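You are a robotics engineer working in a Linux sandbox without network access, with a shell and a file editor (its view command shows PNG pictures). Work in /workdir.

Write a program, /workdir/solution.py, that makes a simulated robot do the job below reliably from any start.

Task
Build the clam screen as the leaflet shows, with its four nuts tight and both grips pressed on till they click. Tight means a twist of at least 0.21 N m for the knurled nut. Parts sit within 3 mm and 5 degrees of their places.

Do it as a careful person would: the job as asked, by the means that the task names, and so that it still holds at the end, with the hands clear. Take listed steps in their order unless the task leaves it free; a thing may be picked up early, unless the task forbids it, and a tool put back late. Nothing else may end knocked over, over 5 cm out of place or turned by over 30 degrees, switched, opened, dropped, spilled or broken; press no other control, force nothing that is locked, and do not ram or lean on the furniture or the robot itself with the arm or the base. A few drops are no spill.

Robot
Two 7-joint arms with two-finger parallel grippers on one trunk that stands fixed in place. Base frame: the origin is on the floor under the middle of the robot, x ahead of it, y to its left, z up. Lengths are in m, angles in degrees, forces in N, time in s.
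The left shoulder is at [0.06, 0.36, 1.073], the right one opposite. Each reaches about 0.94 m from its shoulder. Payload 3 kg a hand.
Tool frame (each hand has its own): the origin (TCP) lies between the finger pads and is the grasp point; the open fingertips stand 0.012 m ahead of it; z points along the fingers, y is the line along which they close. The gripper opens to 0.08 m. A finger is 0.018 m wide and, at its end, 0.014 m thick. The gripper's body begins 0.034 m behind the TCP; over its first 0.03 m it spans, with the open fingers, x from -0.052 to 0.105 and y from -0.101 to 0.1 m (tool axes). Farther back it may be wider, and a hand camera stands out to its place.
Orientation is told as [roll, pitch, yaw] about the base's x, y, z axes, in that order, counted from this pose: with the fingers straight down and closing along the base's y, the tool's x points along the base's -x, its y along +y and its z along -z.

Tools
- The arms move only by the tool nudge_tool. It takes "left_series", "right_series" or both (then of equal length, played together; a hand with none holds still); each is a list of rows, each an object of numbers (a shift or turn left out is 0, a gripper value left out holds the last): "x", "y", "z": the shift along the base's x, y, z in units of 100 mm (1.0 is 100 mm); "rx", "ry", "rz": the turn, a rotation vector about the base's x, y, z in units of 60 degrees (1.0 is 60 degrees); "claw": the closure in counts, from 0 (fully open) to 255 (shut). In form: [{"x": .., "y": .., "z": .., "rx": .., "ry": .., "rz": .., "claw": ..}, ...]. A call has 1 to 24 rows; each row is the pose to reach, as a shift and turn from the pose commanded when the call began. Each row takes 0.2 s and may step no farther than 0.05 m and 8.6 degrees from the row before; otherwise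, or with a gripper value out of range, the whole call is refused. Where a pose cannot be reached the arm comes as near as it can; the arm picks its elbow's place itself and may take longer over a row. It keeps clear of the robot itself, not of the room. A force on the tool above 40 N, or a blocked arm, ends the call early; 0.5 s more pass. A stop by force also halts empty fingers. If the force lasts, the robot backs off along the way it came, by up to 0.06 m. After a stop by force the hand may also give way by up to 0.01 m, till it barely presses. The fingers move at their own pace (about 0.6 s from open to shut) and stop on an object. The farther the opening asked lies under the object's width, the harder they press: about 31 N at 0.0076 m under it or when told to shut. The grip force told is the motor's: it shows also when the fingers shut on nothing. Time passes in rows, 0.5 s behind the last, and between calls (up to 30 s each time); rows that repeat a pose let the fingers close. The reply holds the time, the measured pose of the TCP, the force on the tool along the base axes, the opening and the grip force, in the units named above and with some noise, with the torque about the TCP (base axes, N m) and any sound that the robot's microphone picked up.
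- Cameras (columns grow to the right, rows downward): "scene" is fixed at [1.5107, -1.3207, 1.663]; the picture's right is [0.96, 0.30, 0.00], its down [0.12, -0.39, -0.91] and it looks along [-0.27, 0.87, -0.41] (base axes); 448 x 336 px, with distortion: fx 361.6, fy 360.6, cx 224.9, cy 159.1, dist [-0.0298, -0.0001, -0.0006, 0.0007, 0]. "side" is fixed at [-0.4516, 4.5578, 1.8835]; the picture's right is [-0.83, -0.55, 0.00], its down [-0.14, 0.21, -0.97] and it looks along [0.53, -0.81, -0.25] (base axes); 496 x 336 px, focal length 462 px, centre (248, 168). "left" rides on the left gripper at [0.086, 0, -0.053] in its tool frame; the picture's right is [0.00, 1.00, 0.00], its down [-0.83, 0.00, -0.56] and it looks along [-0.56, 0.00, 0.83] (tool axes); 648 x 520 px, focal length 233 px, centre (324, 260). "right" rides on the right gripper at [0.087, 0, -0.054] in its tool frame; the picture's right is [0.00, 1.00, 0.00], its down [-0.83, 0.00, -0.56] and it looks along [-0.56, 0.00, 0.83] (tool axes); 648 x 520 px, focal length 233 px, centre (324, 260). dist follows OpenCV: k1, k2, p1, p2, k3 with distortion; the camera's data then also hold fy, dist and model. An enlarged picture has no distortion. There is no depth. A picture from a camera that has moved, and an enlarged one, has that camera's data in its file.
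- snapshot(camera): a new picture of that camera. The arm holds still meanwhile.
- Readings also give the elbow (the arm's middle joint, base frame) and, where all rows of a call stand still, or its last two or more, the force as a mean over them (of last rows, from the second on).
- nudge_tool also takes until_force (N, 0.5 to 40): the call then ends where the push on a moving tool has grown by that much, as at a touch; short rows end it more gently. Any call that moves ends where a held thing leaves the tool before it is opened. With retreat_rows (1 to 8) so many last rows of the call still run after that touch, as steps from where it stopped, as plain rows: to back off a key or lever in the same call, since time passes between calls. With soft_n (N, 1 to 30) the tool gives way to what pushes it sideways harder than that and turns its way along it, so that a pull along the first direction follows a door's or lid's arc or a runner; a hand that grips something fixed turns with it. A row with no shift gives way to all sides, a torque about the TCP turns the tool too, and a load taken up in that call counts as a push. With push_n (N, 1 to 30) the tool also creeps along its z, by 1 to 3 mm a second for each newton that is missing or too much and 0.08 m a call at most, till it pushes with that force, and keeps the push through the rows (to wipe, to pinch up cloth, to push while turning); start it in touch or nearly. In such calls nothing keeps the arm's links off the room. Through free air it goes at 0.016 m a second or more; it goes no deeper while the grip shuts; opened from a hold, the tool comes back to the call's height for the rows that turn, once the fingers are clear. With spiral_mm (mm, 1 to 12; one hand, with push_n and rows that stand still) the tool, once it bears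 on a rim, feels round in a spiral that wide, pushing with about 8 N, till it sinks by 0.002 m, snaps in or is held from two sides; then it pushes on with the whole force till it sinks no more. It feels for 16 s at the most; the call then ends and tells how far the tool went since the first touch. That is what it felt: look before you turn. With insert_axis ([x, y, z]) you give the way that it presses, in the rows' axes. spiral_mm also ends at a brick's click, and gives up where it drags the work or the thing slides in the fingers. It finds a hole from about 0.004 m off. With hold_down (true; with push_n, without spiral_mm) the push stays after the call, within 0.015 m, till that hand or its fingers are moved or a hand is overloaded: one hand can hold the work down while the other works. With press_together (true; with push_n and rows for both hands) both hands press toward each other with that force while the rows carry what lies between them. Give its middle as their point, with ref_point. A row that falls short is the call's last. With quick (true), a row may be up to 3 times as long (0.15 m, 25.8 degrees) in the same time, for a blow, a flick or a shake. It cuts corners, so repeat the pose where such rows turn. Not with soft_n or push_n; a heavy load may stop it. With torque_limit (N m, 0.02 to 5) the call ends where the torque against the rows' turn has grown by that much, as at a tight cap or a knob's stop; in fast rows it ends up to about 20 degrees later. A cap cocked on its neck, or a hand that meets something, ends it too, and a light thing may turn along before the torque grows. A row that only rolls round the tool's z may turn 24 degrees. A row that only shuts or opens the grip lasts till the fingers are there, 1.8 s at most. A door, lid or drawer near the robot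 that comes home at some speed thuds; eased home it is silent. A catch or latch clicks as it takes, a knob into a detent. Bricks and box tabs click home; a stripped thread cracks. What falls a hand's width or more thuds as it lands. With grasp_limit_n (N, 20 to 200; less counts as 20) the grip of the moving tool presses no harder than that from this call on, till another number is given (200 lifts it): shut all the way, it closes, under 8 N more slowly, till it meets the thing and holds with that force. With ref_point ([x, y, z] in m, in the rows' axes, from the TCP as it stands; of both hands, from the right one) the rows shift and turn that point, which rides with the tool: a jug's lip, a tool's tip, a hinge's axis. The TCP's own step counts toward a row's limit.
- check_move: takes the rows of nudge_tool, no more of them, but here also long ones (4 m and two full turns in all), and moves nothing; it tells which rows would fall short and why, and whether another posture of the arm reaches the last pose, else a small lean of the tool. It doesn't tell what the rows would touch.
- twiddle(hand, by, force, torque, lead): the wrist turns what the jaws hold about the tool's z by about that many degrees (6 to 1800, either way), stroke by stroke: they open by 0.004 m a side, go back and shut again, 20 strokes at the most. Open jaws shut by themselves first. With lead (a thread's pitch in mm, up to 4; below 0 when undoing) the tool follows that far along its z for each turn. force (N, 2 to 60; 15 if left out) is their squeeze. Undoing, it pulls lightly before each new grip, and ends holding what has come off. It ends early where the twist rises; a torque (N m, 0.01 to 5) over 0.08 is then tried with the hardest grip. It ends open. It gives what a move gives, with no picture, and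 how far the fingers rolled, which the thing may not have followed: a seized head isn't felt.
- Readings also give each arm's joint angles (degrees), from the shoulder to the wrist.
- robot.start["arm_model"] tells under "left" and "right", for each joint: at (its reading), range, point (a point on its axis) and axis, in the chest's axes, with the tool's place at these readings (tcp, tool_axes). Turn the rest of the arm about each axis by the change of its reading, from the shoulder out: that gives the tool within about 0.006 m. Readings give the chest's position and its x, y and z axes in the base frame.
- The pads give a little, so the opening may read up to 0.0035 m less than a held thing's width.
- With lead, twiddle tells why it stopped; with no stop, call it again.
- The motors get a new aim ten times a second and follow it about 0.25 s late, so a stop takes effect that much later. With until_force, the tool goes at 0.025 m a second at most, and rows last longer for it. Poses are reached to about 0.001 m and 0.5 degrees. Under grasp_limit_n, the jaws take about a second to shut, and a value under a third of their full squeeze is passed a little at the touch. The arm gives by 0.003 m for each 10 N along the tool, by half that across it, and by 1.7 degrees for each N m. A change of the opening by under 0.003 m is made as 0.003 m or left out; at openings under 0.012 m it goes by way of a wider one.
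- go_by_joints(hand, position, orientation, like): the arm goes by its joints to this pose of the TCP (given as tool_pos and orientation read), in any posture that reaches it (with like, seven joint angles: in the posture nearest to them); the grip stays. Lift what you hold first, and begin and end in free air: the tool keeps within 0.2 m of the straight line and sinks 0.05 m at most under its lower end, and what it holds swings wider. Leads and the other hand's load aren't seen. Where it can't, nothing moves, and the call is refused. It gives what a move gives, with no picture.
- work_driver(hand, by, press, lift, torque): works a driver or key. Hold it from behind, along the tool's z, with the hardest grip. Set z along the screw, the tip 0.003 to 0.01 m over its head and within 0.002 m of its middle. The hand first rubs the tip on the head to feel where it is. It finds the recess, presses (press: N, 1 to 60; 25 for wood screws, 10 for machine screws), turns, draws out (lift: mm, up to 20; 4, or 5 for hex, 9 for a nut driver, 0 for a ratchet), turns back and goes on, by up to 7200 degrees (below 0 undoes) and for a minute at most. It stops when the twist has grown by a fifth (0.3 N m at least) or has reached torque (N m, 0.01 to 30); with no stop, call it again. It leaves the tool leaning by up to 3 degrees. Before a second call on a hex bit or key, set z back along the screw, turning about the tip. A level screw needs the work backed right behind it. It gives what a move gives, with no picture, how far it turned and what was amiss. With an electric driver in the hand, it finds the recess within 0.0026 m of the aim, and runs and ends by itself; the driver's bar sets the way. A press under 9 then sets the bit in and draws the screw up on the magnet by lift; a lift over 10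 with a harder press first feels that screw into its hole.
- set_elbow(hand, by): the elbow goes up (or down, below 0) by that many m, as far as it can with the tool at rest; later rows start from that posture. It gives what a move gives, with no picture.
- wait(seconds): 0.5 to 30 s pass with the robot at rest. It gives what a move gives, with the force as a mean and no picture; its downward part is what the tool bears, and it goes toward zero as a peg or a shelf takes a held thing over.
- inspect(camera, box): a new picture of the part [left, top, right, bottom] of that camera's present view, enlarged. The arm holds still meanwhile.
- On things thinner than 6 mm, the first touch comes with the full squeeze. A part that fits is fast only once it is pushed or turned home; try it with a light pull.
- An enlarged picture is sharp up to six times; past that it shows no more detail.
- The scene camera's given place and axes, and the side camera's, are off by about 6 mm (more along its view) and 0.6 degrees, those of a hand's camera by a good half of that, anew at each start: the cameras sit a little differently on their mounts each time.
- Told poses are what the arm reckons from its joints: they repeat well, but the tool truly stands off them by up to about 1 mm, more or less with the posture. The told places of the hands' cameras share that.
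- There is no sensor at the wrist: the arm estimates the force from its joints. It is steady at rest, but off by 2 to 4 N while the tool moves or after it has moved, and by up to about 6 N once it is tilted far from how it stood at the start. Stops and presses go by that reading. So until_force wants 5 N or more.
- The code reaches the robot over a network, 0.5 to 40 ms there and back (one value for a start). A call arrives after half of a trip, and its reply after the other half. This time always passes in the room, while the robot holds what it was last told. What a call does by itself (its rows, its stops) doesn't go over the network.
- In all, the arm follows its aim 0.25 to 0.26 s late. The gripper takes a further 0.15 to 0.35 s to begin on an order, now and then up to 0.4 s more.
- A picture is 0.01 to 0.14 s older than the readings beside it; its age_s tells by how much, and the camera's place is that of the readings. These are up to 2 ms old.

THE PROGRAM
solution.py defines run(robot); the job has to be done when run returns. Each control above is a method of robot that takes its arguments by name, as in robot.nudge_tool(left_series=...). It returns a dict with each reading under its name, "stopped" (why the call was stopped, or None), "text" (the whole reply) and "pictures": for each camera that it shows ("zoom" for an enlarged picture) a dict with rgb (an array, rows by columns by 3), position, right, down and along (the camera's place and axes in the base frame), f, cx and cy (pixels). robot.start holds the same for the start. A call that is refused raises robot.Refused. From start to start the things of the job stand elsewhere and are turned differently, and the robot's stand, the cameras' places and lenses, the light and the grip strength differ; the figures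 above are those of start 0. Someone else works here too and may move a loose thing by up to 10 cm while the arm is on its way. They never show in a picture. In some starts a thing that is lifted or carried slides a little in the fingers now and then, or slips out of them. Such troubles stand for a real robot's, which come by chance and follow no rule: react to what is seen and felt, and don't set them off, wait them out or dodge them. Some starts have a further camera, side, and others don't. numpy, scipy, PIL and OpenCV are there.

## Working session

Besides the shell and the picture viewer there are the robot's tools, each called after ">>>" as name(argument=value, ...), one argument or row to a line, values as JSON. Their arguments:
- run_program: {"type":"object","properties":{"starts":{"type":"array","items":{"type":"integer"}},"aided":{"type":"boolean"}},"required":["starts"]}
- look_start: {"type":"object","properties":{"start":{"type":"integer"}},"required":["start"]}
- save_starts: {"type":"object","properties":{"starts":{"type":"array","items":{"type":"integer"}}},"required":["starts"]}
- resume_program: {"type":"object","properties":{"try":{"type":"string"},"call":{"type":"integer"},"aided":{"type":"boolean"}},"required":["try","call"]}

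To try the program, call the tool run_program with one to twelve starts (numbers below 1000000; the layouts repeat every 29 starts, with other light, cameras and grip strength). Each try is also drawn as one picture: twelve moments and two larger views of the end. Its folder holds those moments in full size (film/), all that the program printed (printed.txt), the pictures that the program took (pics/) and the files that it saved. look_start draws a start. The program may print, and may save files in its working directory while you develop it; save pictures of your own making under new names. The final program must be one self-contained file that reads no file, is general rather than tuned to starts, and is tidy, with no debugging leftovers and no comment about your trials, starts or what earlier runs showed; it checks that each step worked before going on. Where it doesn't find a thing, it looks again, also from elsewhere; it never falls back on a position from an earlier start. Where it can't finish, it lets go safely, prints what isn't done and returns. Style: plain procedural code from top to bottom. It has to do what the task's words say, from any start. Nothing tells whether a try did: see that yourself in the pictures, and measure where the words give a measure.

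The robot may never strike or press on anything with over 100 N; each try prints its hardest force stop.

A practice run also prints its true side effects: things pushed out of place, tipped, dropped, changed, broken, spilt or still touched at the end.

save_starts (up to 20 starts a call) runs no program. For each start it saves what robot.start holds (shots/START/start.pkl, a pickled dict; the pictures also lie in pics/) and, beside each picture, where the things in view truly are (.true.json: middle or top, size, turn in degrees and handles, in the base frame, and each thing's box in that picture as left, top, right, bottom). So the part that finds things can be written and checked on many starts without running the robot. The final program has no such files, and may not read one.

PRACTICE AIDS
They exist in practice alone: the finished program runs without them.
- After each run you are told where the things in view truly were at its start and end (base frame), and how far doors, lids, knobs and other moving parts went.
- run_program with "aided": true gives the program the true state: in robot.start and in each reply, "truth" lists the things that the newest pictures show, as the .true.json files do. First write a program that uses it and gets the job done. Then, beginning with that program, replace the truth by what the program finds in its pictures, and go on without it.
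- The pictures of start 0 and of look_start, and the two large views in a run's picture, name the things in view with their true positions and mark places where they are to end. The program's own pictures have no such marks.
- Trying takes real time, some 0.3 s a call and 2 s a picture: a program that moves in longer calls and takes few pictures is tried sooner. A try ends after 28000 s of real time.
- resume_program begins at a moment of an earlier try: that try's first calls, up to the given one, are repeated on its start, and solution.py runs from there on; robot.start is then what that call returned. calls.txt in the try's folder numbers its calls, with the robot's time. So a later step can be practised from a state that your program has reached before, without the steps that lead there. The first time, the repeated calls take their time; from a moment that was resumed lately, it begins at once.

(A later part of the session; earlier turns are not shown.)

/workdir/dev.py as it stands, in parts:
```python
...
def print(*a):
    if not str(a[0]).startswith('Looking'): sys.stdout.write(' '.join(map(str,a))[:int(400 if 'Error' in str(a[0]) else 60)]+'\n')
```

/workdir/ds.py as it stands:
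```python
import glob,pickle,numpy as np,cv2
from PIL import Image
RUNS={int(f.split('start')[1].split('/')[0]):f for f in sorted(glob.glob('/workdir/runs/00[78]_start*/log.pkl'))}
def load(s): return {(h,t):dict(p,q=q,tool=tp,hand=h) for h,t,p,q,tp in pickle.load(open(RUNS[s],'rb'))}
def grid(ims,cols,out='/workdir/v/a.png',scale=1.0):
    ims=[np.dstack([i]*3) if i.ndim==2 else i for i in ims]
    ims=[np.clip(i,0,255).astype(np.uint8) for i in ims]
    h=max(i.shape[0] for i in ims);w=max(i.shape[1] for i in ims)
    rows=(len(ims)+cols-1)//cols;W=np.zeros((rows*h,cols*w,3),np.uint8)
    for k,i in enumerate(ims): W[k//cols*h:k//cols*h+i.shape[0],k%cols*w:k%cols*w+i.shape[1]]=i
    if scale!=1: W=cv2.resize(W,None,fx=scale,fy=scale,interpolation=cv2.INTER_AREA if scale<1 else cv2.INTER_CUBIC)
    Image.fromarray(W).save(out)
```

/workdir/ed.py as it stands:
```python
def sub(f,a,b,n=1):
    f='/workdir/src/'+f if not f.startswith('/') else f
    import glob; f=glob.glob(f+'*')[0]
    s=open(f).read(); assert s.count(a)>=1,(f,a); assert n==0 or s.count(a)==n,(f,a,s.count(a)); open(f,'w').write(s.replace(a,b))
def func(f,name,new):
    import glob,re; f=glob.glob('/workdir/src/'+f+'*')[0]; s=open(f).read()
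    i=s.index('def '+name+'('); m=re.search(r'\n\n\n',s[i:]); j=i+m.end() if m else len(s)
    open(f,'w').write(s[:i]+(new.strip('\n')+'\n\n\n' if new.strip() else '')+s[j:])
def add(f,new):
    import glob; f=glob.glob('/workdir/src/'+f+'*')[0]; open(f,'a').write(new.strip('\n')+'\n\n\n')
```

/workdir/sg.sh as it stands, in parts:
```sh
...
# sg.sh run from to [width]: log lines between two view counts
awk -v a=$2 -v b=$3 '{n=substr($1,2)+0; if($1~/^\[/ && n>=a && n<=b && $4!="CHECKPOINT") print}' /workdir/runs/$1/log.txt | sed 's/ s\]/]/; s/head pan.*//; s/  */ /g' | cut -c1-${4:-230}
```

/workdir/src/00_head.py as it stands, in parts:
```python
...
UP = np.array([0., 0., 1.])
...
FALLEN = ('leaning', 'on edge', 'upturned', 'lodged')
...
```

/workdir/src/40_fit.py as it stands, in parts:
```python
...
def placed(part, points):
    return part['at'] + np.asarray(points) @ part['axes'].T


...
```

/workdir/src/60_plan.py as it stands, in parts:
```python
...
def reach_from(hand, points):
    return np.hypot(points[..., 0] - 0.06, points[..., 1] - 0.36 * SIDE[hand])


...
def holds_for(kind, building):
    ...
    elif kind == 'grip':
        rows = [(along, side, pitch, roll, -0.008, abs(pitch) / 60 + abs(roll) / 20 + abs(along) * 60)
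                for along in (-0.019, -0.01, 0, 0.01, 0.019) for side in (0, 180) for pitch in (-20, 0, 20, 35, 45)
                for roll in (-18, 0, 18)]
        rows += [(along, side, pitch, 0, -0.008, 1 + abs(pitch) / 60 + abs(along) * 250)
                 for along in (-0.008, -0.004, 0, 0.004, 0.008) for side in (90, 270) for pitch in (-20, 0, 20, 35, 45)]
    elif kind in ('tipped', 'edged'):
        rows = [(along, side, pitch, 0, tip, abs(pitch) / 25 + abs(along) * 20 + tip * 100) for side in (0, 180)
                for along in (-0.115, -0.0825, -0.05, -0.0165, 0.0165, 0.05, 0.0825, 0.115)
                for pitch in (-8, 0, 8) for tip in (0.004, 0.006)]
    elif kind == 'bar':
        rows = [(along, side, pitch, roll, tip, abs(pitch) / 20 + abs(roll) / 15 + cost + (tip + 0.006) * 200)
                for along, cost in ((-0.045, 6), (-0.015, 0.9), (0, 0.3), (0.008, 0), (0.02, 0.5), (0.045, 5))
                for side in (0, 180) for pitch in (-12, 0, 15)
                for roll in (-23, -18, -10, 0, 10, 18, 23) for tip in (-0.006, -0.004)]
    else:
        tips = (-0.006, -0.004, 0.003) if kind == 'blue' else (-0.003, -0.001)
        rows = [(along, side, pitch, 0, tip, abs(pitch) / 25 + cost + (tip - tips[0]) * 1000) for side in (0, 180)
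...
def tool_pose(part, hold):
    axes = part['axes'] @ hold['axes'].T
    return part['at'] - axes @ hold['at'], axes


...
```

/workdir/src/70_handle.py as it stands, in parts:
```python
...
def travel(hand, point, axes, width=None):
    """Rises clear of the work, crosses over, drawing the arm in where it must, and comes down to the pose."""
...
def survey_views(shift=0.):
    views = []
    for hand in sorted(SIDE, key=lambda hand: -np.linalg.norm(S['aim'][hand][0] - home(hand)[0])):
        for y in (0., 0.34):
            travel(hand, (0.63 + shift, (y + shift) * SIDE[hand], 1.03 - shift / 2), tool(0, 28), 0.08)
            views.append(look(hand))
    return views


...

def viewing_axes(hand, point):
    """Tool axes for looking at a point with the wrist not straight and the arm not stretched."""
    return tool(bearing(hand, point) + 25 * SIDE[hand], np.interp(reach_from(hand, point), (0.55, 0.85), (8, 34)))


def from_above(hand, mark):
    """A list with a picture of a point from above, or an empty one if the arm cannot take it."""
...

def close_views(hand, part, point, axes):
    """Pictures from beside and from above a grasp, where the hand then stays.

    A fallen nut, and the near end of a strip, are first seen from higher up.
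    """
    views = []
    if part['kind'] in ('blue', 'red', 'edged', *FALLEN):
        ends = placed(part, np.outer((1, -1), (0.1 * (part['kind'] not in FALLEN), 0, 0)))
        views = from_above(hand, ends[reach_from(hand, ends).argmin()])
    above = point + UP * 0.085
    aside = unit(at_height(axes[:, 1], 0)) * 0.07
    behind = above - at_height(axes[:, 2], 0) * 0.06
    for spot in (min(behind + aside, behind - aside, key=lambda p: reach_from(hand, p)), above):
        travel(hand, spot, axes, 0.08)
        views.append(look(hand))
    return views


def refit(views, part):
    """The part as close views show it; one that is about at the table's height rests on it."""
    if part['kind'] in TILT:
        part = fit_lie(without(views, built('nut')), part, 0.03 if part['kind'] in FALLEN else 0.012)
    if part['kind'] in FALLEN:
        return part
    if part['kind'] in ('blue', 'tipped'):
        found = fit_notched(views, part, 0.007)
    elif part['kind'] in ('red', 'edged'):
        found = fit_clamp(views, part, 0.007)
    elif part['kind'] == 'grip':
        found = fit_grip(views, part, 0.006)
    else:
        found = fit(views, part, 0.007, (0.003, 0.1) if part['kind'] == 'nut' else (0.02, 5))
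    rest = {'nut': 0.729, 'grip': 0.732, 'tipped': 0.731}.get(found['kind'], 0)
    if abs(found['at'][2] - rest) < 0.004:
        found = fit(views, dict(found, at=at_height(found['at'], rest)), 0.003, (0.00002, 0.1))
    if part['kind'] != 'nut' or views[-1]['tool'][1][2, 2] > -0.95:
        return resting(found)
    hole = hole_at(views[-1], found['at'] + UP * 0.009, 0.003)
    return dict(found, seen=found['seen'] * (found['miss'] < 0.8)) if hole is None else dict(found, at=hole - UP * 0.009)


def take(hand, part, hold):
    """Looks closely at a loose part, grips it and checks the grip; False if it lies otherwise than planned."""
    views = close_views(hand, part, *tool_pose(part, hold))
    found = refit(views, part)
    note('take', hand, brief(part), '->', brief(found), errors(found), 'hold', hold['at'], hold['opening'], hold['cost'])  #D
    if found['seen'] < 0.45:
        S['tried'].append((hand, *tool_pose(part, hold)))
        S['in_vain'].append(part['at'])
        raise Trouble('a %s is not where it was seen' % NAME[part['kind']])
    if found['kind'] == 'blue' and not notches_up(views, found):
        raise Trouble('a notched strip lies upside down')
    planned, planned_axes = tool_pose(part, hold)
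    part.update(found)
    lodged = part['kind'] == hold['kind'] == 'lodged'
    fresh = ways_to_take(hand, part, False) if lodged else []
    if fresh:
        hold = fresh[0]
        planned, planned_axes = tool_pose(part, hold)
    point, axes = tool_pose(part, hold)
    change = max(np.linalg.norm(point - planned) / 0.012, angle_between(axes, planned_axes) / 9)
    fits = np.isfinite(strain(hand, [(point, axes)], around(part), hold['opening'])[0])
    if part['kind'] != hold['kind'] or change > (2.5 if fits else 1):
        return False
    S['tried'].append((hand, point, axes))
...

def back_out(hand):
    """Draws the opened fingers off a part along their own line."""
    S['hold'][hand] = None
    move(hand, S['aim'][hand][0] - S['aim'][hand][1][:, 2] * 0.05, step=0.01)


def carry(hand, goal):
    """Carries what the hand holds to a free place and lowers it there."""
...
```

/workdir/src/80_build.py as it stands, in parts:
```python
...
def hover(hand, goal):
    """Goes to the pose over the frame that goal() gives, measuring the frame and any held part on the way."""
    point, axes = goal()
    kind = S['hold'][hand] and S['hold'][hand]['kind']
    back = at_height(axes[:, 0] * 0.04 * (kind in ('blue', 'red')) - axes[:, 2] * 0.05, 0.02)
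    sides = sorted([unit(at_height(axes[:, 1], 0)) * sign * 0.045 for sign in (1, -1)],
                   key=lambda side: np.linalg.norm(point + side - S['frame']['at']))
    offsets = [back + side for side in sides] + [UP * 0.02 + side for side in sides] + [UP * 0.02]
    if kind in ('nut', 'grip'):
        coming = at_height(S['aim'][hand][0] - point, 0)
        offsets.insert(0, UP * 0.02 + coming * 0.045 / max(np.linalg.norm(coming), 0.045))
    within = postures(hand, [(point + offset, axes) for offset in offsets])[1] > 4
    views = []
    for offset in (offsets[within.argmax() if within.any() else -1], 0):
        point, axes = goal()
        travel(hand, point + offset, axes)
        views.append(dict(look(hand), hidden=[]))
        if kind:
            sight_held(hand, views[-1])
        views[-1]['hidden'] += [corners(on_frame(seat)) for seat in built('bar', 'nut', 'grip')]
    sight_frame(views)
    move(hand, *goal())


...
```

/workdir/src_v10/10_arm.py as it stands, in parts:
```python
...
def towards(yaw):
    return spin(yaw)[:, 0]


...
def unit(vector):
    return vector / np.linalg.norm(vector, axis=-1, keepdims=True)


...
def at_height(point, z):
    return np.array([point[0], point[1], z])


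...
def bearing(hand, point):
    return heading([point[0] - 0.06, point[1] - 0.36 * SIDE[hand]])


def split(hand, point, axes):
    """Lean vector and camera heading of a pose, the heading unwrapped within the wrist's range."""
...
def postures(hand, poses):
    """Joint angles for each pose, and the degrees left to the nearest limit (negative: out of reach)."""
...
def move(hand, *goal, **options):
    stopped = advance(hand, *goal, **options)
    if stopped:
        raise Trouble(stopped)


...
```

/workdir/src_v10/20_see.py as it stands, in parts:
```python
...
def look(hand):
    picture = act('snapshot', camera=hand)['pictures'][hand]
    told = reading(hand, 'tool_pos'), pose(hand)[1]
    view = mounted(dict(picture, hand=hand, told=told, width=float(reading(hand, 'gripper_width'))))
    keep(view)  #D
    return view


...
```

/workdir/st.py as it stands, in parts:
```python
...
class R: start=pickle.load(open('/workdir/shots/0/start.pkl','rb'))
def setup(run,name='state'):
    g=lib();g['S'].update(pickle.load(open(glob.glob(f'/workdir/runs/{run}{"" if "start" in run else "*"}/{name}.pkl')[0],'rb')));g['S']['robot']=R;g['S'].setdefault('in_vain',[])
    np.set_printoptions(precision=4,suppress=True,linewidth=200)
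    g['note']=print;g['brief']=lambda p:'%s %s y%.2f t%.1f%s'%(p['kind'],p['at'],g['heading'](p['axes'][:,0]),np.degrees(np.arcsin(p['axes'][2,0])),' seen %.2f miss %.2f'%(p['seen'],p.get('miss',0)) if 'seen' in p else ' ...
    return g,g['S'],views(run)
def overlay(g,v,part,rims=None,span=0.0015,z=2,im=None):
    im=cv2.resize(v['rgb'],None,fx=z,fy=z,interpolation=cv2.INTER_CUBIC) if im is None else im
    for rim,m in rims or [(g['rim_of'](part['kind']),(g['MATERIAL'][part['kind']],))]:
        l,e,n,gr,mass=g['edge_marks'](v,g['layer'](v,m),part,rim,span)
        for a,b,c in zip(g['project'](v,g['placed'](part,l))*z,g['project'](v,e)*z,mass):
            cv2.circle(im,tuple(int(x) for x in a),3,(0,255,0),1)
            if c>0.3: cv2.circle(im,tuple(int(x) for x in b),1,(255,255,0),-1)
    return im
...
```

```bash
cd /workdir && cp -r src src_v11 && ls runs | tail -15; for s in 673 675 681 683 678 679; do echo == $s; grep -nE "tipped|standup|TROUBLE|DROP| lie \[" runs/051_start$s/log.txt | sed 's/  */ /g' | cut -c1-210 | head -22; done
```

```text
048_start662
049_start663
050_start662
051_start672
051_start673
051_start674
051_start675
051_start676
051_start677
051_start678
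051_start679
051_start680
051_start681
051_start682
051_start683
== 673
4:[17 c38 60s] lie ['0.001 0.97', '0.026 0.83', '0.072 0.83']
5:[17 c38 60s] lie ['0.002 0.96', '0.028 0.88', '0.049 0.88']
6:[17 c38 60s] lie ['0.95 0.43', '0.81 0.43']
7:[17 c38 60s] lie ['0.98 0.28', '0.81 0.78']
43:[32 c112 240s] lie ['0.005 0.89', '0.129 0.60', '0.128 0.60']
46:[32 c117 249s] !! DROP blue 4 [0.6837 0.2815 0.8264]
47:[32 c119 252s] TROUBLE dropped play < travel < hover < put_in < fill < work_on < build
49:[36 c130 273s] lie ['0.134 0.71', '0.210 0.56', '0.218 0.56']
50:[36 c130 273s] lie ['0.111 0.74', '0.206 0.65', '0.171 0.65']
51:[36 c130 273s] lie ['0.98 0.41', '0.82 0.88']
52:[36 c130 273s] lie ['0.76 0.69', '0.65 0.86']
62:[39 c136 308s] lie ['0.163 0.77', '0.312 0.52', '0.302 0.52']
76:[47 c163 351s] lie ['0.008 0.83', '0.202 0.58', '0.193 0.58']
79:[47 c168 361s] !! DROP blue 4 [0.7046 0.2125 0.8272]
80:[47 c170 366s] TROUBLE dropped play < travel < hover < put_in < fill < work_on < build
82:[51 c182 388s] lie ['0.045 0.78', '0.003 0.87', '0.029 0.87']
83:[51 c182 388s] lie ['0.94 0.47', '0.66 1.20']
84:[51 c182 388s] lie ['0.97 0.44', '0.80 1.06']
95:[51 c182 388s] standup 2.787 left tipped [0.607 0.0265 0.7538] y93.39 t-0.0 [-0.0165 0. 0.016 ]
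96:[53 c186 416s] lie ['0.173 0.57', '0.121 0.58', '0.111 0.58']
97:[53 c186 416s] take left tipped [0.6758 0.2277 0.7443] y41.10 t-5.2 seen 0.87 miss 1.00 -> tipped [0.671 0.2243 0.7525] y-139.12 t7.3 seen 0.58 miss 1.74 E4,3,-8 y0 t96 hold [-0.0165 0. 0.016 ] 0.03 2.642
98:[53 c186 416s] standup 2.758 left tipped [0.607 0.0265 0.7538] y93.39 t-0.0 [-0.0165 0. 0.016 ]
== 675
4:[17 c38 63s] lie ['0.013 0.98', '0.098 0.82', '0.042 0.82']
5:[17 c38 63s] lie ['0.008 0.84', '0.032 0.82', '0.041 0.82']
6:[17 c38 63s] lie ['0.94 0.67', '0.80 0.57']
7:[17 c38 63s] lie ['0.93 0.67', '0.73 1.16']
44:[34 c127 269s] lie ['0.007 0.99', '0.104 0.69', '0.092 0.69']
47:[34 c132 279s] !! DROP blue 4 [0.6823 0.3297 0.8258]
48:[34 c134 282s] TROUBLE dropped play < travel < hover < put_in < fill < work_on < build
50:[38 c146 304s] lie ['0.034 0.74', '0.054 0.85', '0.008 0.85']
51:[38 c146 304s] lie ['0.007 0.85', '0.037 0.79', '0.050 0.79']
52:[38 c146 304s] lie ['0.90 0.94', '0.76 0.98']
53:[38 c146 304s] lie ['0.94 0.62', '0.72 1.62']
60:[38 c146 304s] standup 2.877 left tipped [ 0.7151 -0.0219 0.7529] y-81.62 t-0.0 [-0.0165 0. 0.016 ]
61:[40 c151 330s] lie ['0.109 0.66', '0.019 0.86', '0.067 0.86']
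62:[40 c151 330s] take left tipped [0.7318 0.3939 0.7338] y-18.48 t1.4 seen 0.85 miss 0.88 -> tipped [0.7352 0.3929 0.7312] y-18.39 t1.6 seen 0.63 miss 1.90 E-4,0,4 y0 t93 hold [-0.0165 0. 0.016 ] 0.03 2.779
66:[44 c170 367s] lie ['0.001 0.98', '0.107 0.75', '0.115 0.75']
80:[52 c198 414s] lie ['0.006 0.90', '0.147 0.57', '0.143 0.57']
83:[52 c203 423s] !! DROP blue 5 [0.6867 0.1248 0.8269]
84:[52 c205 427s] TROUBLE dropped play < travel < hover < put_in < fill < work_on < build
86:[56 c217 449s] lie ['0.106 0.92', '0.004 0.88', '0.023 0.88']
87:[56 c217 449s] lie ['0.92 0.75', '0.65 1.80']
88:[56 c217 449s] lie ['0.83 0.61', '0.67 1.01']
95:[56 c217 449s] standup 3.063 left tipped [ 0.5946 -0.0397 0.7527] y98.66 t-0.0 [-0.0165 0. 0.016 ]
== 681
4:[18 c40 64s] lie ['0.009 0.93', '0.068 0.77', '0.034 0.77']
5:[18 c40 64s] lie ['0.013 0.81', '0.071 0.69', '0.090 0.69']
6:[18 c40 64s] lie ['0.97 0.63', '0.84 0.83']
7:[18 c40 64s] lie ['0.93 0.86', '0.78 1.50']
35:[31 c100 205s] lie ['0.006 0.89', '0.134 0.59', '0.135 0.59']
38:[31 c105 215s] !! DROP blue 5 [0.6863 0.1549 0.8271]
39:[31 c107 218s] TROUBLE dropped play < travel < hover < put_in < fill < work_on < build
41:[35 c118 239s] lie ['0.080 0.71', '0.130 0.59', '0.142 0.59']
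42:[35 c118 239s] lie ['0.162 0.61', '0.132 0.68', '0.171 0.68']
43:[35 c118 239s] lie ['0.84 1.06', '0.70 1.35']
44:[35 c118 239s] lie ['0.82 1.13', '0.47 2.15']
51:[35 c118 239s] standup 3.112 left tipped [ 0.5802 -0.0304 0.7544] y90.00 t-0.1 [-0.0165 0. 0.016 ]
52:[37 c123 262s] lie ['0.254 0.67', '0.219 0.71', '0.227 0.71']
53:[37 c123 262s] take left tipped [0.7163 0.1355 0.7596] y137.54 t10.0 seen 0.68 miss 1.56 -> tipped [0.7105 0.1413 0.7589] y137.57 t8.6 seen 0.71 miss 1.27 E6,-4,-3 y0 t91 hold [-0.0165 0. 0.016 ] 0.03 2.86
56:[38 c134 282s] TROUBLE an arm fell short play < play < advance < move < back_out < stand_up < work_on < build
58:[42 c147 307s] lie ['0.008 0.77', '0.101 0.76', '0.100 0.76']
59:[42 c147 307s] lie ['0.009 0.87', '0.044 0.70', '0.066 0.70']
60:[42 c147 307s] lie ['1.00 0.17', '0.83 1.19']
61:[42 c147 307s] lie ['0.95 0.56', '0.61 1.62']
69:[45 c154 340s] lie ['0.008 0.88', '0.099 0.67', '0.093 0.67']
83:[53 c183 391s] lie ['0.010 0.82', '0.164 0.52', '0.165 0.52']
86:[53 c188 400s] !! DROP blue 3 [0.66 0.1256 0.8267]
== 683
4:[18 c40 65s] lie ['0.001 0.97', '0.063 0.81', '0.026 0.81']
5:[18 c40 65s] lie ['0.003 0.96', '0.050 0.94', '0.039 0.94']
6:[18 c40 65s] lie ['0.98 0.15', '0.81 0.82']
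7:[18 c40 65s] lie ['0.96 0.52', '0.81 0.36']
46:[35 c130 272s] lie ['0.002 0.95', '0.123 0.71', '0.115 0.71']
49:[35 c135 282s] !! DROP blue 8 [0.6945 0.1259 0.8285]
50:[35 c137 286s] TROUBLE dropped play < travel < hover < put_in < fill < work_on < build
52:[39 c148 306s] lie ['0.080 0.85', '0.142 0.74', '0.140 0.74']
53:[39 c148 306s] lie ['0.053 0.84', '0.108 0.70', '0.094 0.70']
54:[39 c148 306s] lie ['0.98 0.23', '0.80 1.09']
55:[39 c148 306s] lie ['0.96 0.35', '0.82 0.50']
63:[42 c154 334s] lie ['0.089 0.90', '0.206 0.70', '0.203 0.70']
77:[50 c182 380s] lie ['0.004 0.94', '0.150 0.58', '0.147 0.58']
80:[50 c187 388s] !! DROP blue 3 [0.6406 0.1803 0.8269]
81:[50 c189 392s] TROUBLE dropped play < travel < hover < put_in < fill < work_on < build
83:[54 c200 412s] lie ['0.152 0.78', '0.121 0.81', '0.137 0.81']
84:[54 c200 412s] lie ['0.96 0.40', '0.78 0.86']
85:[54 c200 412s] lie ['0.97 0.20', '0.78 1.33']
92:[54 c200 412s] TROUBLE a notched strip cannot be stood up stand_up < work_on < build
94:[58 c212 453s] lie ['0.085 0.88', '0.030 0.88', '0.085 0.88']
95:[58 c212 453s] lie ['0.98 0.16', '0.75 1.10']
96:[58 c212 453s] lie ['0.90 0.79', '0.77 0.94']
== 678
4:[17 c37 61s] lie ['0.004 0.85', '0.085 0.72', '0.068 0.72']
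5:[17 c37 61s] lie ['0.002 0.93', '0.046 0.88', '0.031 0.88']
6:[17 c37 61s] lie ['0.98 0.41', '0.84 0.42']
7:[17 c37 61s] lie ['0.98 0.52', '0.71 1.58']
40:[32 c109 230s] lie ['0.002 0.92', '0.126 0.55', '0.125 0.55']
43:[32 c114 239s] !! DROP blue 3 [0.683 0.1264 0.8268]
44:[32 c116 243s] TROUBLE dropped play < travel < hover < put_in < fill < work_on < build
46:[36 c127 264s] lie ['0.039 0.95', '0.027 0.76', '0.051 0.76']
47:[36 c127 264s] lie ['0.008 0.94', '0.075 0.72', '0.061 0.72']
48:[36 c127 264s] lie ['0.99 0.24', '0.83 0.76']
49:[36 c127 264s] lie ['0.96 0.47', '0.72 1.65']
56:[36 c127 264s] standup 3.091 left tipped [ 0.6817 -0.0906 0.7536] y-90.27 t-0.1 [0.0165 0. 0.016 ]
57:[38 c131 286s] lie ['0.023 0.95', '0.130 0.62', '0.140 0.62']
58:[38 c131 286s] take left tipped [0.7504 0.2069 0.7429] y165.38 t0.1 seen 0.76 miss 1.50 -> blue [0.7563 0.2066 0.7408] y165.48 t0.4 seen 0.95 miss 0.48 E-2,0,-1 y1 t180 hold [0.0165 0. 0.016 ] 0.03 2.99
59:[38 c131 286s] TROUBLE a notched strip lies upside down take < stand_up < work_on < build
61:[42 c144 310s] lie ['0.037 0.94', '0.040 0.70', '0.073 0.70']
62:[42 c144 310s] lie ['0.012 0.88', '0.071 0.64', '0.062 0.64']
63:[42 c144 310s] lie ['0.97 0.40', '0.79 1.14']
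64:[42 c144 310s] lie ['0.96 0.60', '0.63 2.11']
72:[45 c151 340s] lie ['0.011 0.91', '0.137 0.70', '0.129 0.70']
74:[45 c151 340s] TROUBLE a notched strip lies upside down take < fill < work_on < build
76:[49 c163 362s] lie ['0.011 0.80', '0.098 0.69', '0.089 0.69']
== 679
4:[17 c38 63s] lie ['0.004 0.95', '0.045 0.90', '0.018 0.90']
5:[17 c38 63s] lie ['0.003 0.90', '0.073 0.72', '0.054 0.72']
6:[17 c38 63s] lie ['0.97 0.31', '0.80 0.33']
7:[17 c38 63s] lie ['0.98 0.54', '0.84 1.12']
17:[19 c46 95s] TROUBLE the fingers do not find the grip take < shift_part < bring_frame < work_on < build
19:[23 c59 119s] lie ['0.002 0.96', '0.067 0.76', '0.048 0.76']
20:[23 c59 119s] lie ['0.005 0.91', '0.068 0.73', '0.051 0.73']
21:[23 c59 119s] lie ['0.97 0.27', '0.81 0.83']
22:[23 c59 119s] lie ['0.98 0.51', '0.50 2.23']
59:[40 c149 323s] lie ['0.003 0.96', '0.118 0.64', '0.123 0.64']
62:[40 c154 333s] !! DROP blue 3 [0.6881 0.1596 0.8263]
63:[40 c156 336s] TROUBLE dropped play < travel < hover < put_in < fill < work_on < build
65:[44 c168 359s] lie ['0.077 0.76', '0.157 0.55', '0.130 0.55']
66:[44 c168 359s] lie ['0.101 0.71', '0.171 0.62', '0.165 0.62']
67:[44 c168 359s] lie ['0.98 0.24', '0.82 0.99']
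68:[44 c168 359s] lie ['0.77 0.74', '0.46 2.15']
76:[47 c174 386s] lie ['0.137 0.79', '0.301 0.59', '0.291 0.59']
90:[55 c202 433s] lie ['0.007 0.91', '0.144 0.59', '0.145 0.59']
93:[55 c207 442s] !! DROP blue 4 [0.63 0.0926 0.8281]
94:[55 c209 446s] TROUBLE dropped play < travel < hover < put_in < fill < work_on < build
96:[59 c220 467s] lie ['0.024 0.91', '0.036 0.85', '0.043 0.85']
97:[59 c220 467s] lie ['0.98 0.23', '0.80 0.52']
```

```bash
cd /workdir && cat > t71.py <<'E'
from st import *
ims=[]
for run,idx in (('051_start673',(51,52)),('051_start675',(38,39)),('051_start681',(35,36))):
    g,S,V=setup(run)
    for i in idx: ims.append(cv2.resize(V[i]['rgb'],(486,390)))
im=np.vstack([np.hstack(ims[i:i+2]) for i in (0,2,4)])
cv2.imwrite('v/a.png',im[...,::-1])
E
python3 t71.py
```

```text
(no output)
```

View /workdir/v/a.png

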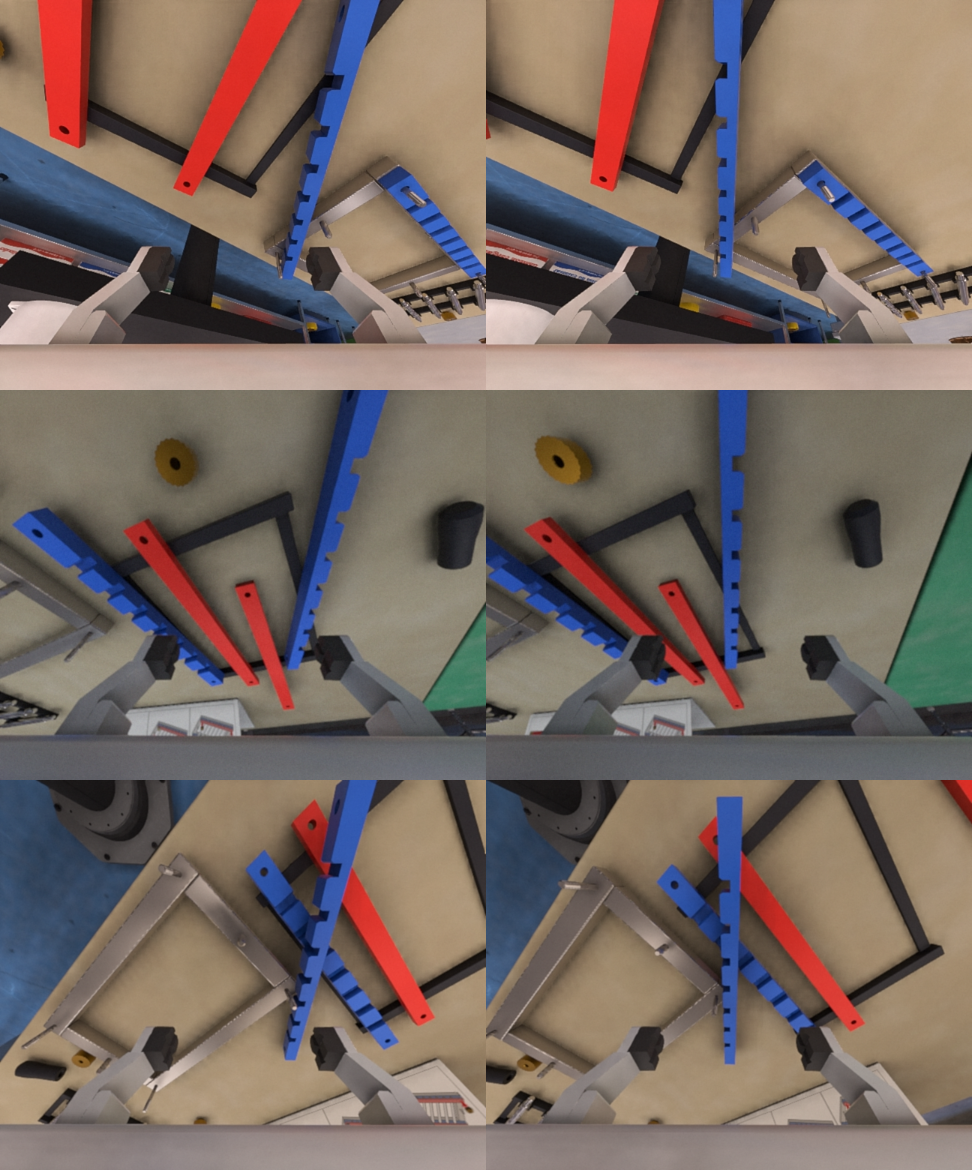

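```bash
cd /workdir && cat > t72.py <<'E'
from st import *
import sys
for run,sv,idx,p in (('051_start673',47,(51,52),([0.6758,0.2277,0.7443],41.1,-5.2)),('051_start675',34,(38,39),([0.7318,0.3939,0.7338],-18.48,1.4))):
    g,S,V=setup(run)
    views=[V[i] for i in idx]
    print([ (t['centre'],t['yaw'],t['tilt']) for t in views[-1]['truth'] if t['name']=='notched strip'])
    part=g['make_part']('tipped',*p[0],p[1]); part['axes']=part['axes']@g['turn']([0,-np.radians(p[2]),0])
    print(g['brief'](part), g['misfit'](views,part))
    for name,vs in (('close',views),('all',views+V[sv:sv+4])):
        f=g['fit_notched'](vs,part,0.007); print(name,g['brief'](f))
    f=g['fit'](views,part,0.007,(0.02,5))
    im=np.hstack([overlay(g,v,f,z=1) for v in views]); cv2.imwrite('v/%s.png'%run,im[...,::-1])
cv2.imwrite('v/a.png',np.vstack([cv2.imread('v/051_start673.png')[:380],cv2.imread('v/051_start675.png')[:380]]))
E
python3 t72.py
```

```text
[([0.675, 0.227, 0.745], 41.0, 96), ([0.752, 0.036, 0.748], -87.0, 0)]
tipped [0.6758 0.2277 0.7443] y41.10 t-5.2 0.036324207102195714
lie ['0.173 0.57', '0.121 0.58', '0.111 0.58']
close tipped [0.6709 0.2241 0.7525] y-139.11 t7.3 seen 0.58 miss 1.75
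lie ['0.087 0.57', '0.016 0.75', '0.054 0.75']
all tipped [0.6753 0.2279 0.7437] y40.82 t-4.7 seen 0.75 miss 1.31
[([0.738, 0.203, 0.74], 7.0, 0), ([0.731, 0.393, 0.735], -18.0, 93)]
tipped [0.7318 0.3939 0.7338] y-18.48 t1.4 0.01072315940891853
lie ['0.110 0.66', '0.018 0.86', '0.067 0.86']
close tipped [0.7302 0.3943 0.734 ] y-18.41 t1.7 seen 0.86 miss 0.83
lie ['0.070 0.67', '0.009 0.87', '0.057 0.87']
all tipped [0.7317 0.3938 0.734 ] y-18.39 t1.5 seen 0.87 miss 0.94
```

View /workdir/v/a.png

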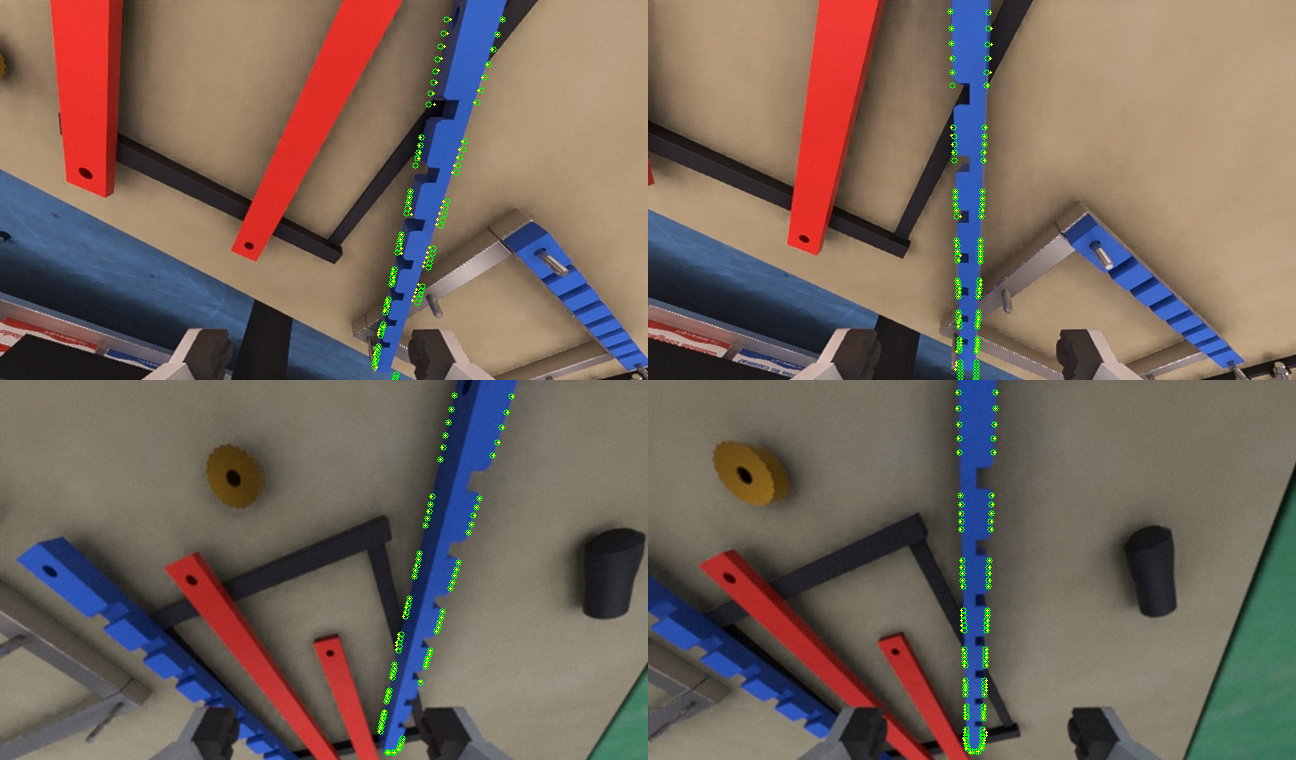

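```bash
cd /workdir && for s in 673 675 681 676; do grep -B3 "fell short" runs/051_start$s/log.txt | sed 's/  */ /g' | cut -c1-260 | head -9; echo; done; sed -n 130,136p runs/051_start681/calls.txt | cut -c1-300; cat > t73.py <<'E'
from st import *
g,S,V=setup('051_start681','stock1')
v=V[37]; print(v['hand'],v['tool'][0],v['tool'][1][:,2])
p,a=v['tool']
for d in (0,0.01,0.02,0.03,0.04,0.05):
    print(d,g['postures'](v['hand'],[(p-a[:,2]*d,a)]))
print(R.start['arm_model']['left']['range'])
E
python3 t73.py
```

```text
[55 c191 423s] take left tipped [0.671 0.2243 0.7525] y-139.12 t7.3 seen 0.58 miss 1.74 -> tipped [0.661 0.2156 0.7509] y-139.17 t2.3 seen 0.62 miss 1.84 E14,11,-6 y0 t96 hold [-0.0165 0. 0.016 ] 0.03 2.613
[55 c194 429s] gripped l [0.6488 0.2053 0.7676] off [-0.2 0. 0.1] F [0.0, -0.2, 1.0] T [-0.09, -0.13, -0.02] w 0.0152 40.3 
[55 c198 440s] set l [0.6169 0.0434 0.7678] off [ 0.2 -0.2 1.6] F [-1.4, 0.3, 4.6] T [-0.23, -0.31, -0.06] w 0.0155 40.6 
[56 c203 447s] TROUBLE an arm fell short play < play < advance < move < back_out < stand_up < work_on < build

[58 c221 470s] take left tipped [0.6798 0.1238 0.7557] y72.43 t0.8 seen 0.88 miss 1.15 -> tipped [0.683 0.13 0.7529] y72.23 t-1.1 seen 0.88 miss 0.94 E-3,-7,-2 y-0 t90 hold [-0.0165 0. 0.016 ] 0.03 2.743
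[58 c224 476s] gripped l [0.6877 0.1457 0.7682] off [-0.4 -0.3 -0.3] F [1.1, 1.1, -0.7] T [-0.22, 0.03, 0.11] w 0.0155 42.9 
[58 c227 483s] set l [ 0.6025 -0.0219 0.7665] off [-0.2 -0.2 1.4] F [1.0, 1.3, 1.0] T [-0.44, 0.11, 0.18] w 0.0155 43.5 
[59 c232 491s] TROUBLE an arm fell short play < play < advance < move < back_out < stand_up < work_on < build

[37 c123 262s] take left tipped [0.7163 0.1355 0.7596] y137.54 t10.0 seen 0.68 miss 1.56 -> tipped [0.7105 0.1413 0.7589] y137.57 t8.6 seen 0.71 miss 1.27 E6,-4,-3 y0 t91 hold [-0.0165 0. 0.016 ] 0.03 2.86
[37 c126 268s] gripped l [0.7007 0.1512 0.777 ] off [ 0.4 0.5 -0.2] F [0.9, 1.6, 0.9] T [-0.12, 0.15, -0.08] w 0.0156 26.9 
[37 c129 276s] set l [ 0.5918 -0.0139 0.7669] off [0.9 0. 0.1] F [-0.2, 0.6, 4.3] T [-0.19, -0.43, -0.1] w 0.0156 27.5 
[38 c134 282s] TROUBLE an arm fell short play < play < advance < move < back_out < stand_up < work_on < build

[226 c882 1758s] CHECKPOINT stock13
[226 c882 1758s] plan 8.707 right grip [ 0.7609 -0.5201 0.7322] y159.43 t-0.0 seen 0.94 miss 0.56 other 1.30 grip [ 0.6406 -0.1681 0.7783] y89.76 t-90.0 [ 6. 17. -0.]
[226 c883 1767s] settle right [-2.9 0.3 -0.3] 0.4348
[226 c884 1768s] TROUBLE an arm fell short play < play < advance < move < settle < travel < close_views < take < fill < work_on < build
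--
[230 c897 1793s] stock frame [ 0.6431 -0.0297 0.7311] y89.06 t0.0 seen 0.69 miss 1.68 gr ['E-2,0,0 y-85 t88']
[230 c897 1793s] CHECKPOINT stock14
[230 c897 1793s] plan 8.921 right grip [ 0.7614 -0.5194 0.732 ] y159.83 t-0.0 seen 0.96 miss 0.51 other 1.53 grip [ 0.6409 -0.1677 0.7791] y-91.76 t-90.0 [ 6. 17. -0.]
[230 c898 1800s] TROUBLE an arm fell short play < play < travel < close_views < take < fill < work_on < build

130 275.9 s snapshot
131 277.5 s nudge_tool
132 279.2 s nudge_tool
133 280.9 s nudge_tool
134 282.3 s nudge_tool
135 283.8 s wait
136 285.5 s nudge_tool
left [ 0.5918 -0.0139  0.7669] [-0.6691 -0.0017 -0.7431]
0 (array([[ 26.5381,  70.6278,   4.6281,  50.4303,  15.1042,  96.3916, -64.3311]]), array([20.4303]))
0.01 (array([[ 26.2381,  72.2067,   4.9475,  46.3879,  14.717 ,  98.8283, -63.7897]]), array([16.3879]))
0.02 (array([[ 25.9545,  74.454 ,   5.4042,  41.1479,  14.2418, 101.7792, -63.1018]]), array([11.1479]))
0.03 (array([[ 25.7809,  78.8235,   6.1793,  32.0606,  13.5638, 106.4025, -61.9748]]), array([2.0606]))
0.04 (array([[ 24.998 ,  80.8307,   8.8087,  30.    ,  11.2188, 108.5299, -60.974 ]]), array([-21.9487]))
0.05 (array([[ 24.2513,  81.7204,  11.4806,  30.    ,   8.7923, 109.8389, -60.2453]]), array([-44.2014]))
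[[-164.0, 164.0], [-99.0, 99.0], [-164.0, 164.0], [6.0, 174.0], [-164.0, 164.0], [-33.0, 179.0], [-209.0, 119.0]]
```

```bash
cd /workdir && cat > p8.py <<'E'
from ed import *
func('70','close_views','''
def close_views(hand, part, point, axes):
    """Pictures from beside and from above a grasp, where the hand then stays.

    A fallen nut, and the near end of a strip, are first seen from higher up.
    """
    views = []
    if part['kind'] not in ('bar', 'nut', 'grip'):
        ends = placed(part, np.outer((1, -1), (0.1 * (part['kind'] not in FALLEN), 0, 0)))
        views = from_above(hand, ends[reach_from(hand, ends).argmin()])
    above = point + UP * 0.085
    aside = unit(at_height(axes[:, 1], 0)) * 0.07
    behind = above - at_height(axes[:, 2], 0) * 0.06
    for spot in (min(behind + aside, behind - aside, key=lambda p: reach_from(hand, p)), above):
        travel(hand, in_reach(hand, [spot - towards(bearing(hand, spot)) * pull for pull in (0, 0.02, 0.04, 0.07)], axes), axes, 0.08)
        views.append(look(hand))
    return views
''')
sub('70','''def viewing_axes(hand, point):''','''def in_reach(hand, points, axes):
    """The first of the points at which the arm can hold the tool so, else the last."""
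    slack = postures(hand, [(point, axes) for point in points])[1]
    return points[np.r_[slack[:-1] > 4, True].argmax()]


def viewing_axes(hand, point):''')
sub('70','''        travel(hand, in_reach(hand, [spot - towards(bearing(hand, spot)) * pull for pull in (0, 0.02, 0.04, 0.07)], axes), axes, 0.08)
''','''        spots = [spot - towards(bearing(hand, spot)) * pull for pull in (0, 0.02, 0.04, 0.06)]
        travel(hand, in_reach(hand, spots, axes), axes, 0.08)
''')
sub('70',"""{'nut': 0.729, 'grip': 0.732, 'tipped': 0.731}""","""{'nut': 0.729, 'grip': 0.732}""")
sub('70','''    views = close_views(hand, part, *tool_pose(part, hold))
    found = refit(views, part)
''','''    planned, planned_axes = tool_pose(part, hold)
    S['tried'].append((hand, planned, planned_axes))
    views = close_views(hand, part, planned, planned_axes)
    found = refit(views, part)
''')
sub('70','''        S['tried'].append((hand, *tool_pose(part, hold)))
        S['in_vain'].append(part['at'])
''','''        S['in_vain'].append(part['at'])
''')
sub('70','''    planned, planned_axes = tool_pose(part, hold)
    part.update(found)
''','''    S['tried'].pop()
    part.update(found)
''')
func('70','back_out','''
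def back_out(hand):
    """Draws the opened fingers off a part along their own line."""
    S['hold'][hand] = None
    point, axes = S['aim'][hand]
    move(hand, in_reach(hand, [point - axes[:, 2] * way for way in (0.05, 0.035, 0.025, 0.015)], axes), step=0.01)
''')
sub('80','''    within = postures(hand, [(point + offset, axes) for offset in offsets])[1] > 4
    views = []
    for offset in (offsets[within.argmax() if within.any() else -1], 0):
''','''    views = []
    for offset in (in_reach(hand, point + offsets, axes) - point, 0):
''')
sub('60','''                for along in (-0.115, -0.0825, -0.05, -0.0165, 0.0165, 0.05, 0.0825, 0.115)
''','''                for along in np.outer((1, -1), (0.0165, 0.05, 0.0825, 0.115, 0.135, 0.144)).ravel()
''')
E
python3 p8.py && ./fin.sh && cat > t74.py <<'E'
from st import *
import glob
for f in sorted(glob.glob('runs/051_start683/stock*.pkl')):
    g,S,V=setup('051_start683',f.split('/')[-1][:-4])
    for p in g['loose']('tipped'):
        print(f,S['reading']['time_s'],g['brief'](p),[(h,[(np.round(w['tcp'][0],3),round(w['cost'],1)) for w in g['ways_to_take'](h,p,False)[:3]]) for h in ('left','right')])
g,S,V=setup('051_start683','stock2')
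im=np.hstack([V[i]['rgb'][:420] for i in range(54,58) if V[i]['hand']=='left'])
cv2.imwrite('v/a.png',im[...,::-1])
E
python3 t74.py; grep -E "TROUBLE|DROP|CHECK" runs/051_start683/log.txt | cut -c1-150
```

```text
unused []
1971 lines, longest 130
runs/051_start683/stock2.pkl 412.5 tipped [0.6857 0.1832 0.7322] y-0.84 t-0.1 seen 0.81 miss 1.22 [('left', [(np.float64(0.115), np.float64(4.8)), (np.float64(0.115), np.float64(4.8)), (np.float64(0.115), np.float64(5.0))]), ('right', [(np.float64(-0.144), np.float64(5.8)), (np.float64(-0.144), np.float64(5.8)), (np.float64(-0.135), np.float64(5.9))])]
runs/051_start683/stock3.pkl 452.8 tipped [0.6838 0.1835 0.733 ] y-0.84 t-0.7 seen 0.88 miss 0.83 [('left', [(np.float64(0.115), np.float64(4.8)), (np.float64(0.115), np.float64(4.8)), (np.float64(0.115), np.float64(5.0))]), ('right', [(np.float64(-0.135), np.float64(5.7)), (np.float64(-0.135), np.float64(5.7)), (np.float64(-0.144), np.float64(5.8))])]
runs/051_start683/stock4.pkl 488.4 tipped [0.6836 0.1835 0.7328] y-0.82 t-0.4 seen 0.79 miss 0.97 [('left', [(np.float64(0.115), np.float64(4.8)), (np.float64(0.115), np.float64(4.8)), (np.float64(0.115), np.float64(5.0))]), ('right', [(np.float64(-0.135), np.float64(5.7)), (np.float64(-0.135), np.float64(5.7)), (np.float64(-0.144), np.float64(5.8))])]
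runs/051_start683/stock5.pkl 526.7 tipped [0.6857 0.1838 0.7317] y-0.82 t0.0 seen 0.82 miss 1.21 [('left', [(np.float64(0.115), np.float64(4.8)), (np.float64(0.115), np.float64(4.8)), (np.float64(0.115), np.float64(5.0))]), ('right', [(np.float64(-0.135), np.float64(5.7)), (np.float64(-0.135), np.float64(5.7)), (np.float64(-0.144), np.float64(5.8))])]
runs/051_start683/stock6.pkl 564.0 tipped [0.6852 0.1833 0.7332] y-0.90 t-0.3 seen 0.75 miss 1.71 [('left', [(np.float64(0.115), np.float64(4.8)), (np.float64(0.115), np.float64(4.8)), (np.float64(0.115), np.float64(5.0))]), ('right', [(np.float64(-0.144), np.float64(5.8)), (np.float64(-0.144), np.float64(5.8)), (np.float64(-0.135), np.float64(5.9))])]
[18 c40 65s] CHECKPOINT stock0
[35 c135 282s] !! DROP blue 8 [0.6945 0.1259 0.8285]
[35 c137 286s] TROUBLE dropped play < travel < hover < put_in < fill < work_on < build
[39 c148 306s] CHECKPOINT stock1
[50 c187 388s] !! DROP blue 3 [0.6406 0.1803 0.8269]
[50 c189 392s] TROUBLE dropped play < travel < hover < put_in < fill < work_on < build
[54 c200 412s] CHECKPOINT stock2
[54 c200 412s] TROUBLE a notched strip cannot be stood up stand_up < work_on < build
[58 c212 453s] CHECKPOINT stock3
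[58 c212 453s] TROUBLE a notched strip cannot be stood up stand_up < work_on < build
[62 c224 488s] CHECKPOINT stock4
[62 c224 488s] TROUBLE a notched strip cannot be stood up stand_up < work_on < build
[66 c236 527s] CHECKPOINT stock5
[66 c236 527s] TROUBLE a notched strip cannot be stood up stand_up < work_on < build
[70 c248 564s] CHECKPOINT stock6
[70 c248 564s] TROUBLE a notched strip cannot be stood up stand_up < work_on < build
```

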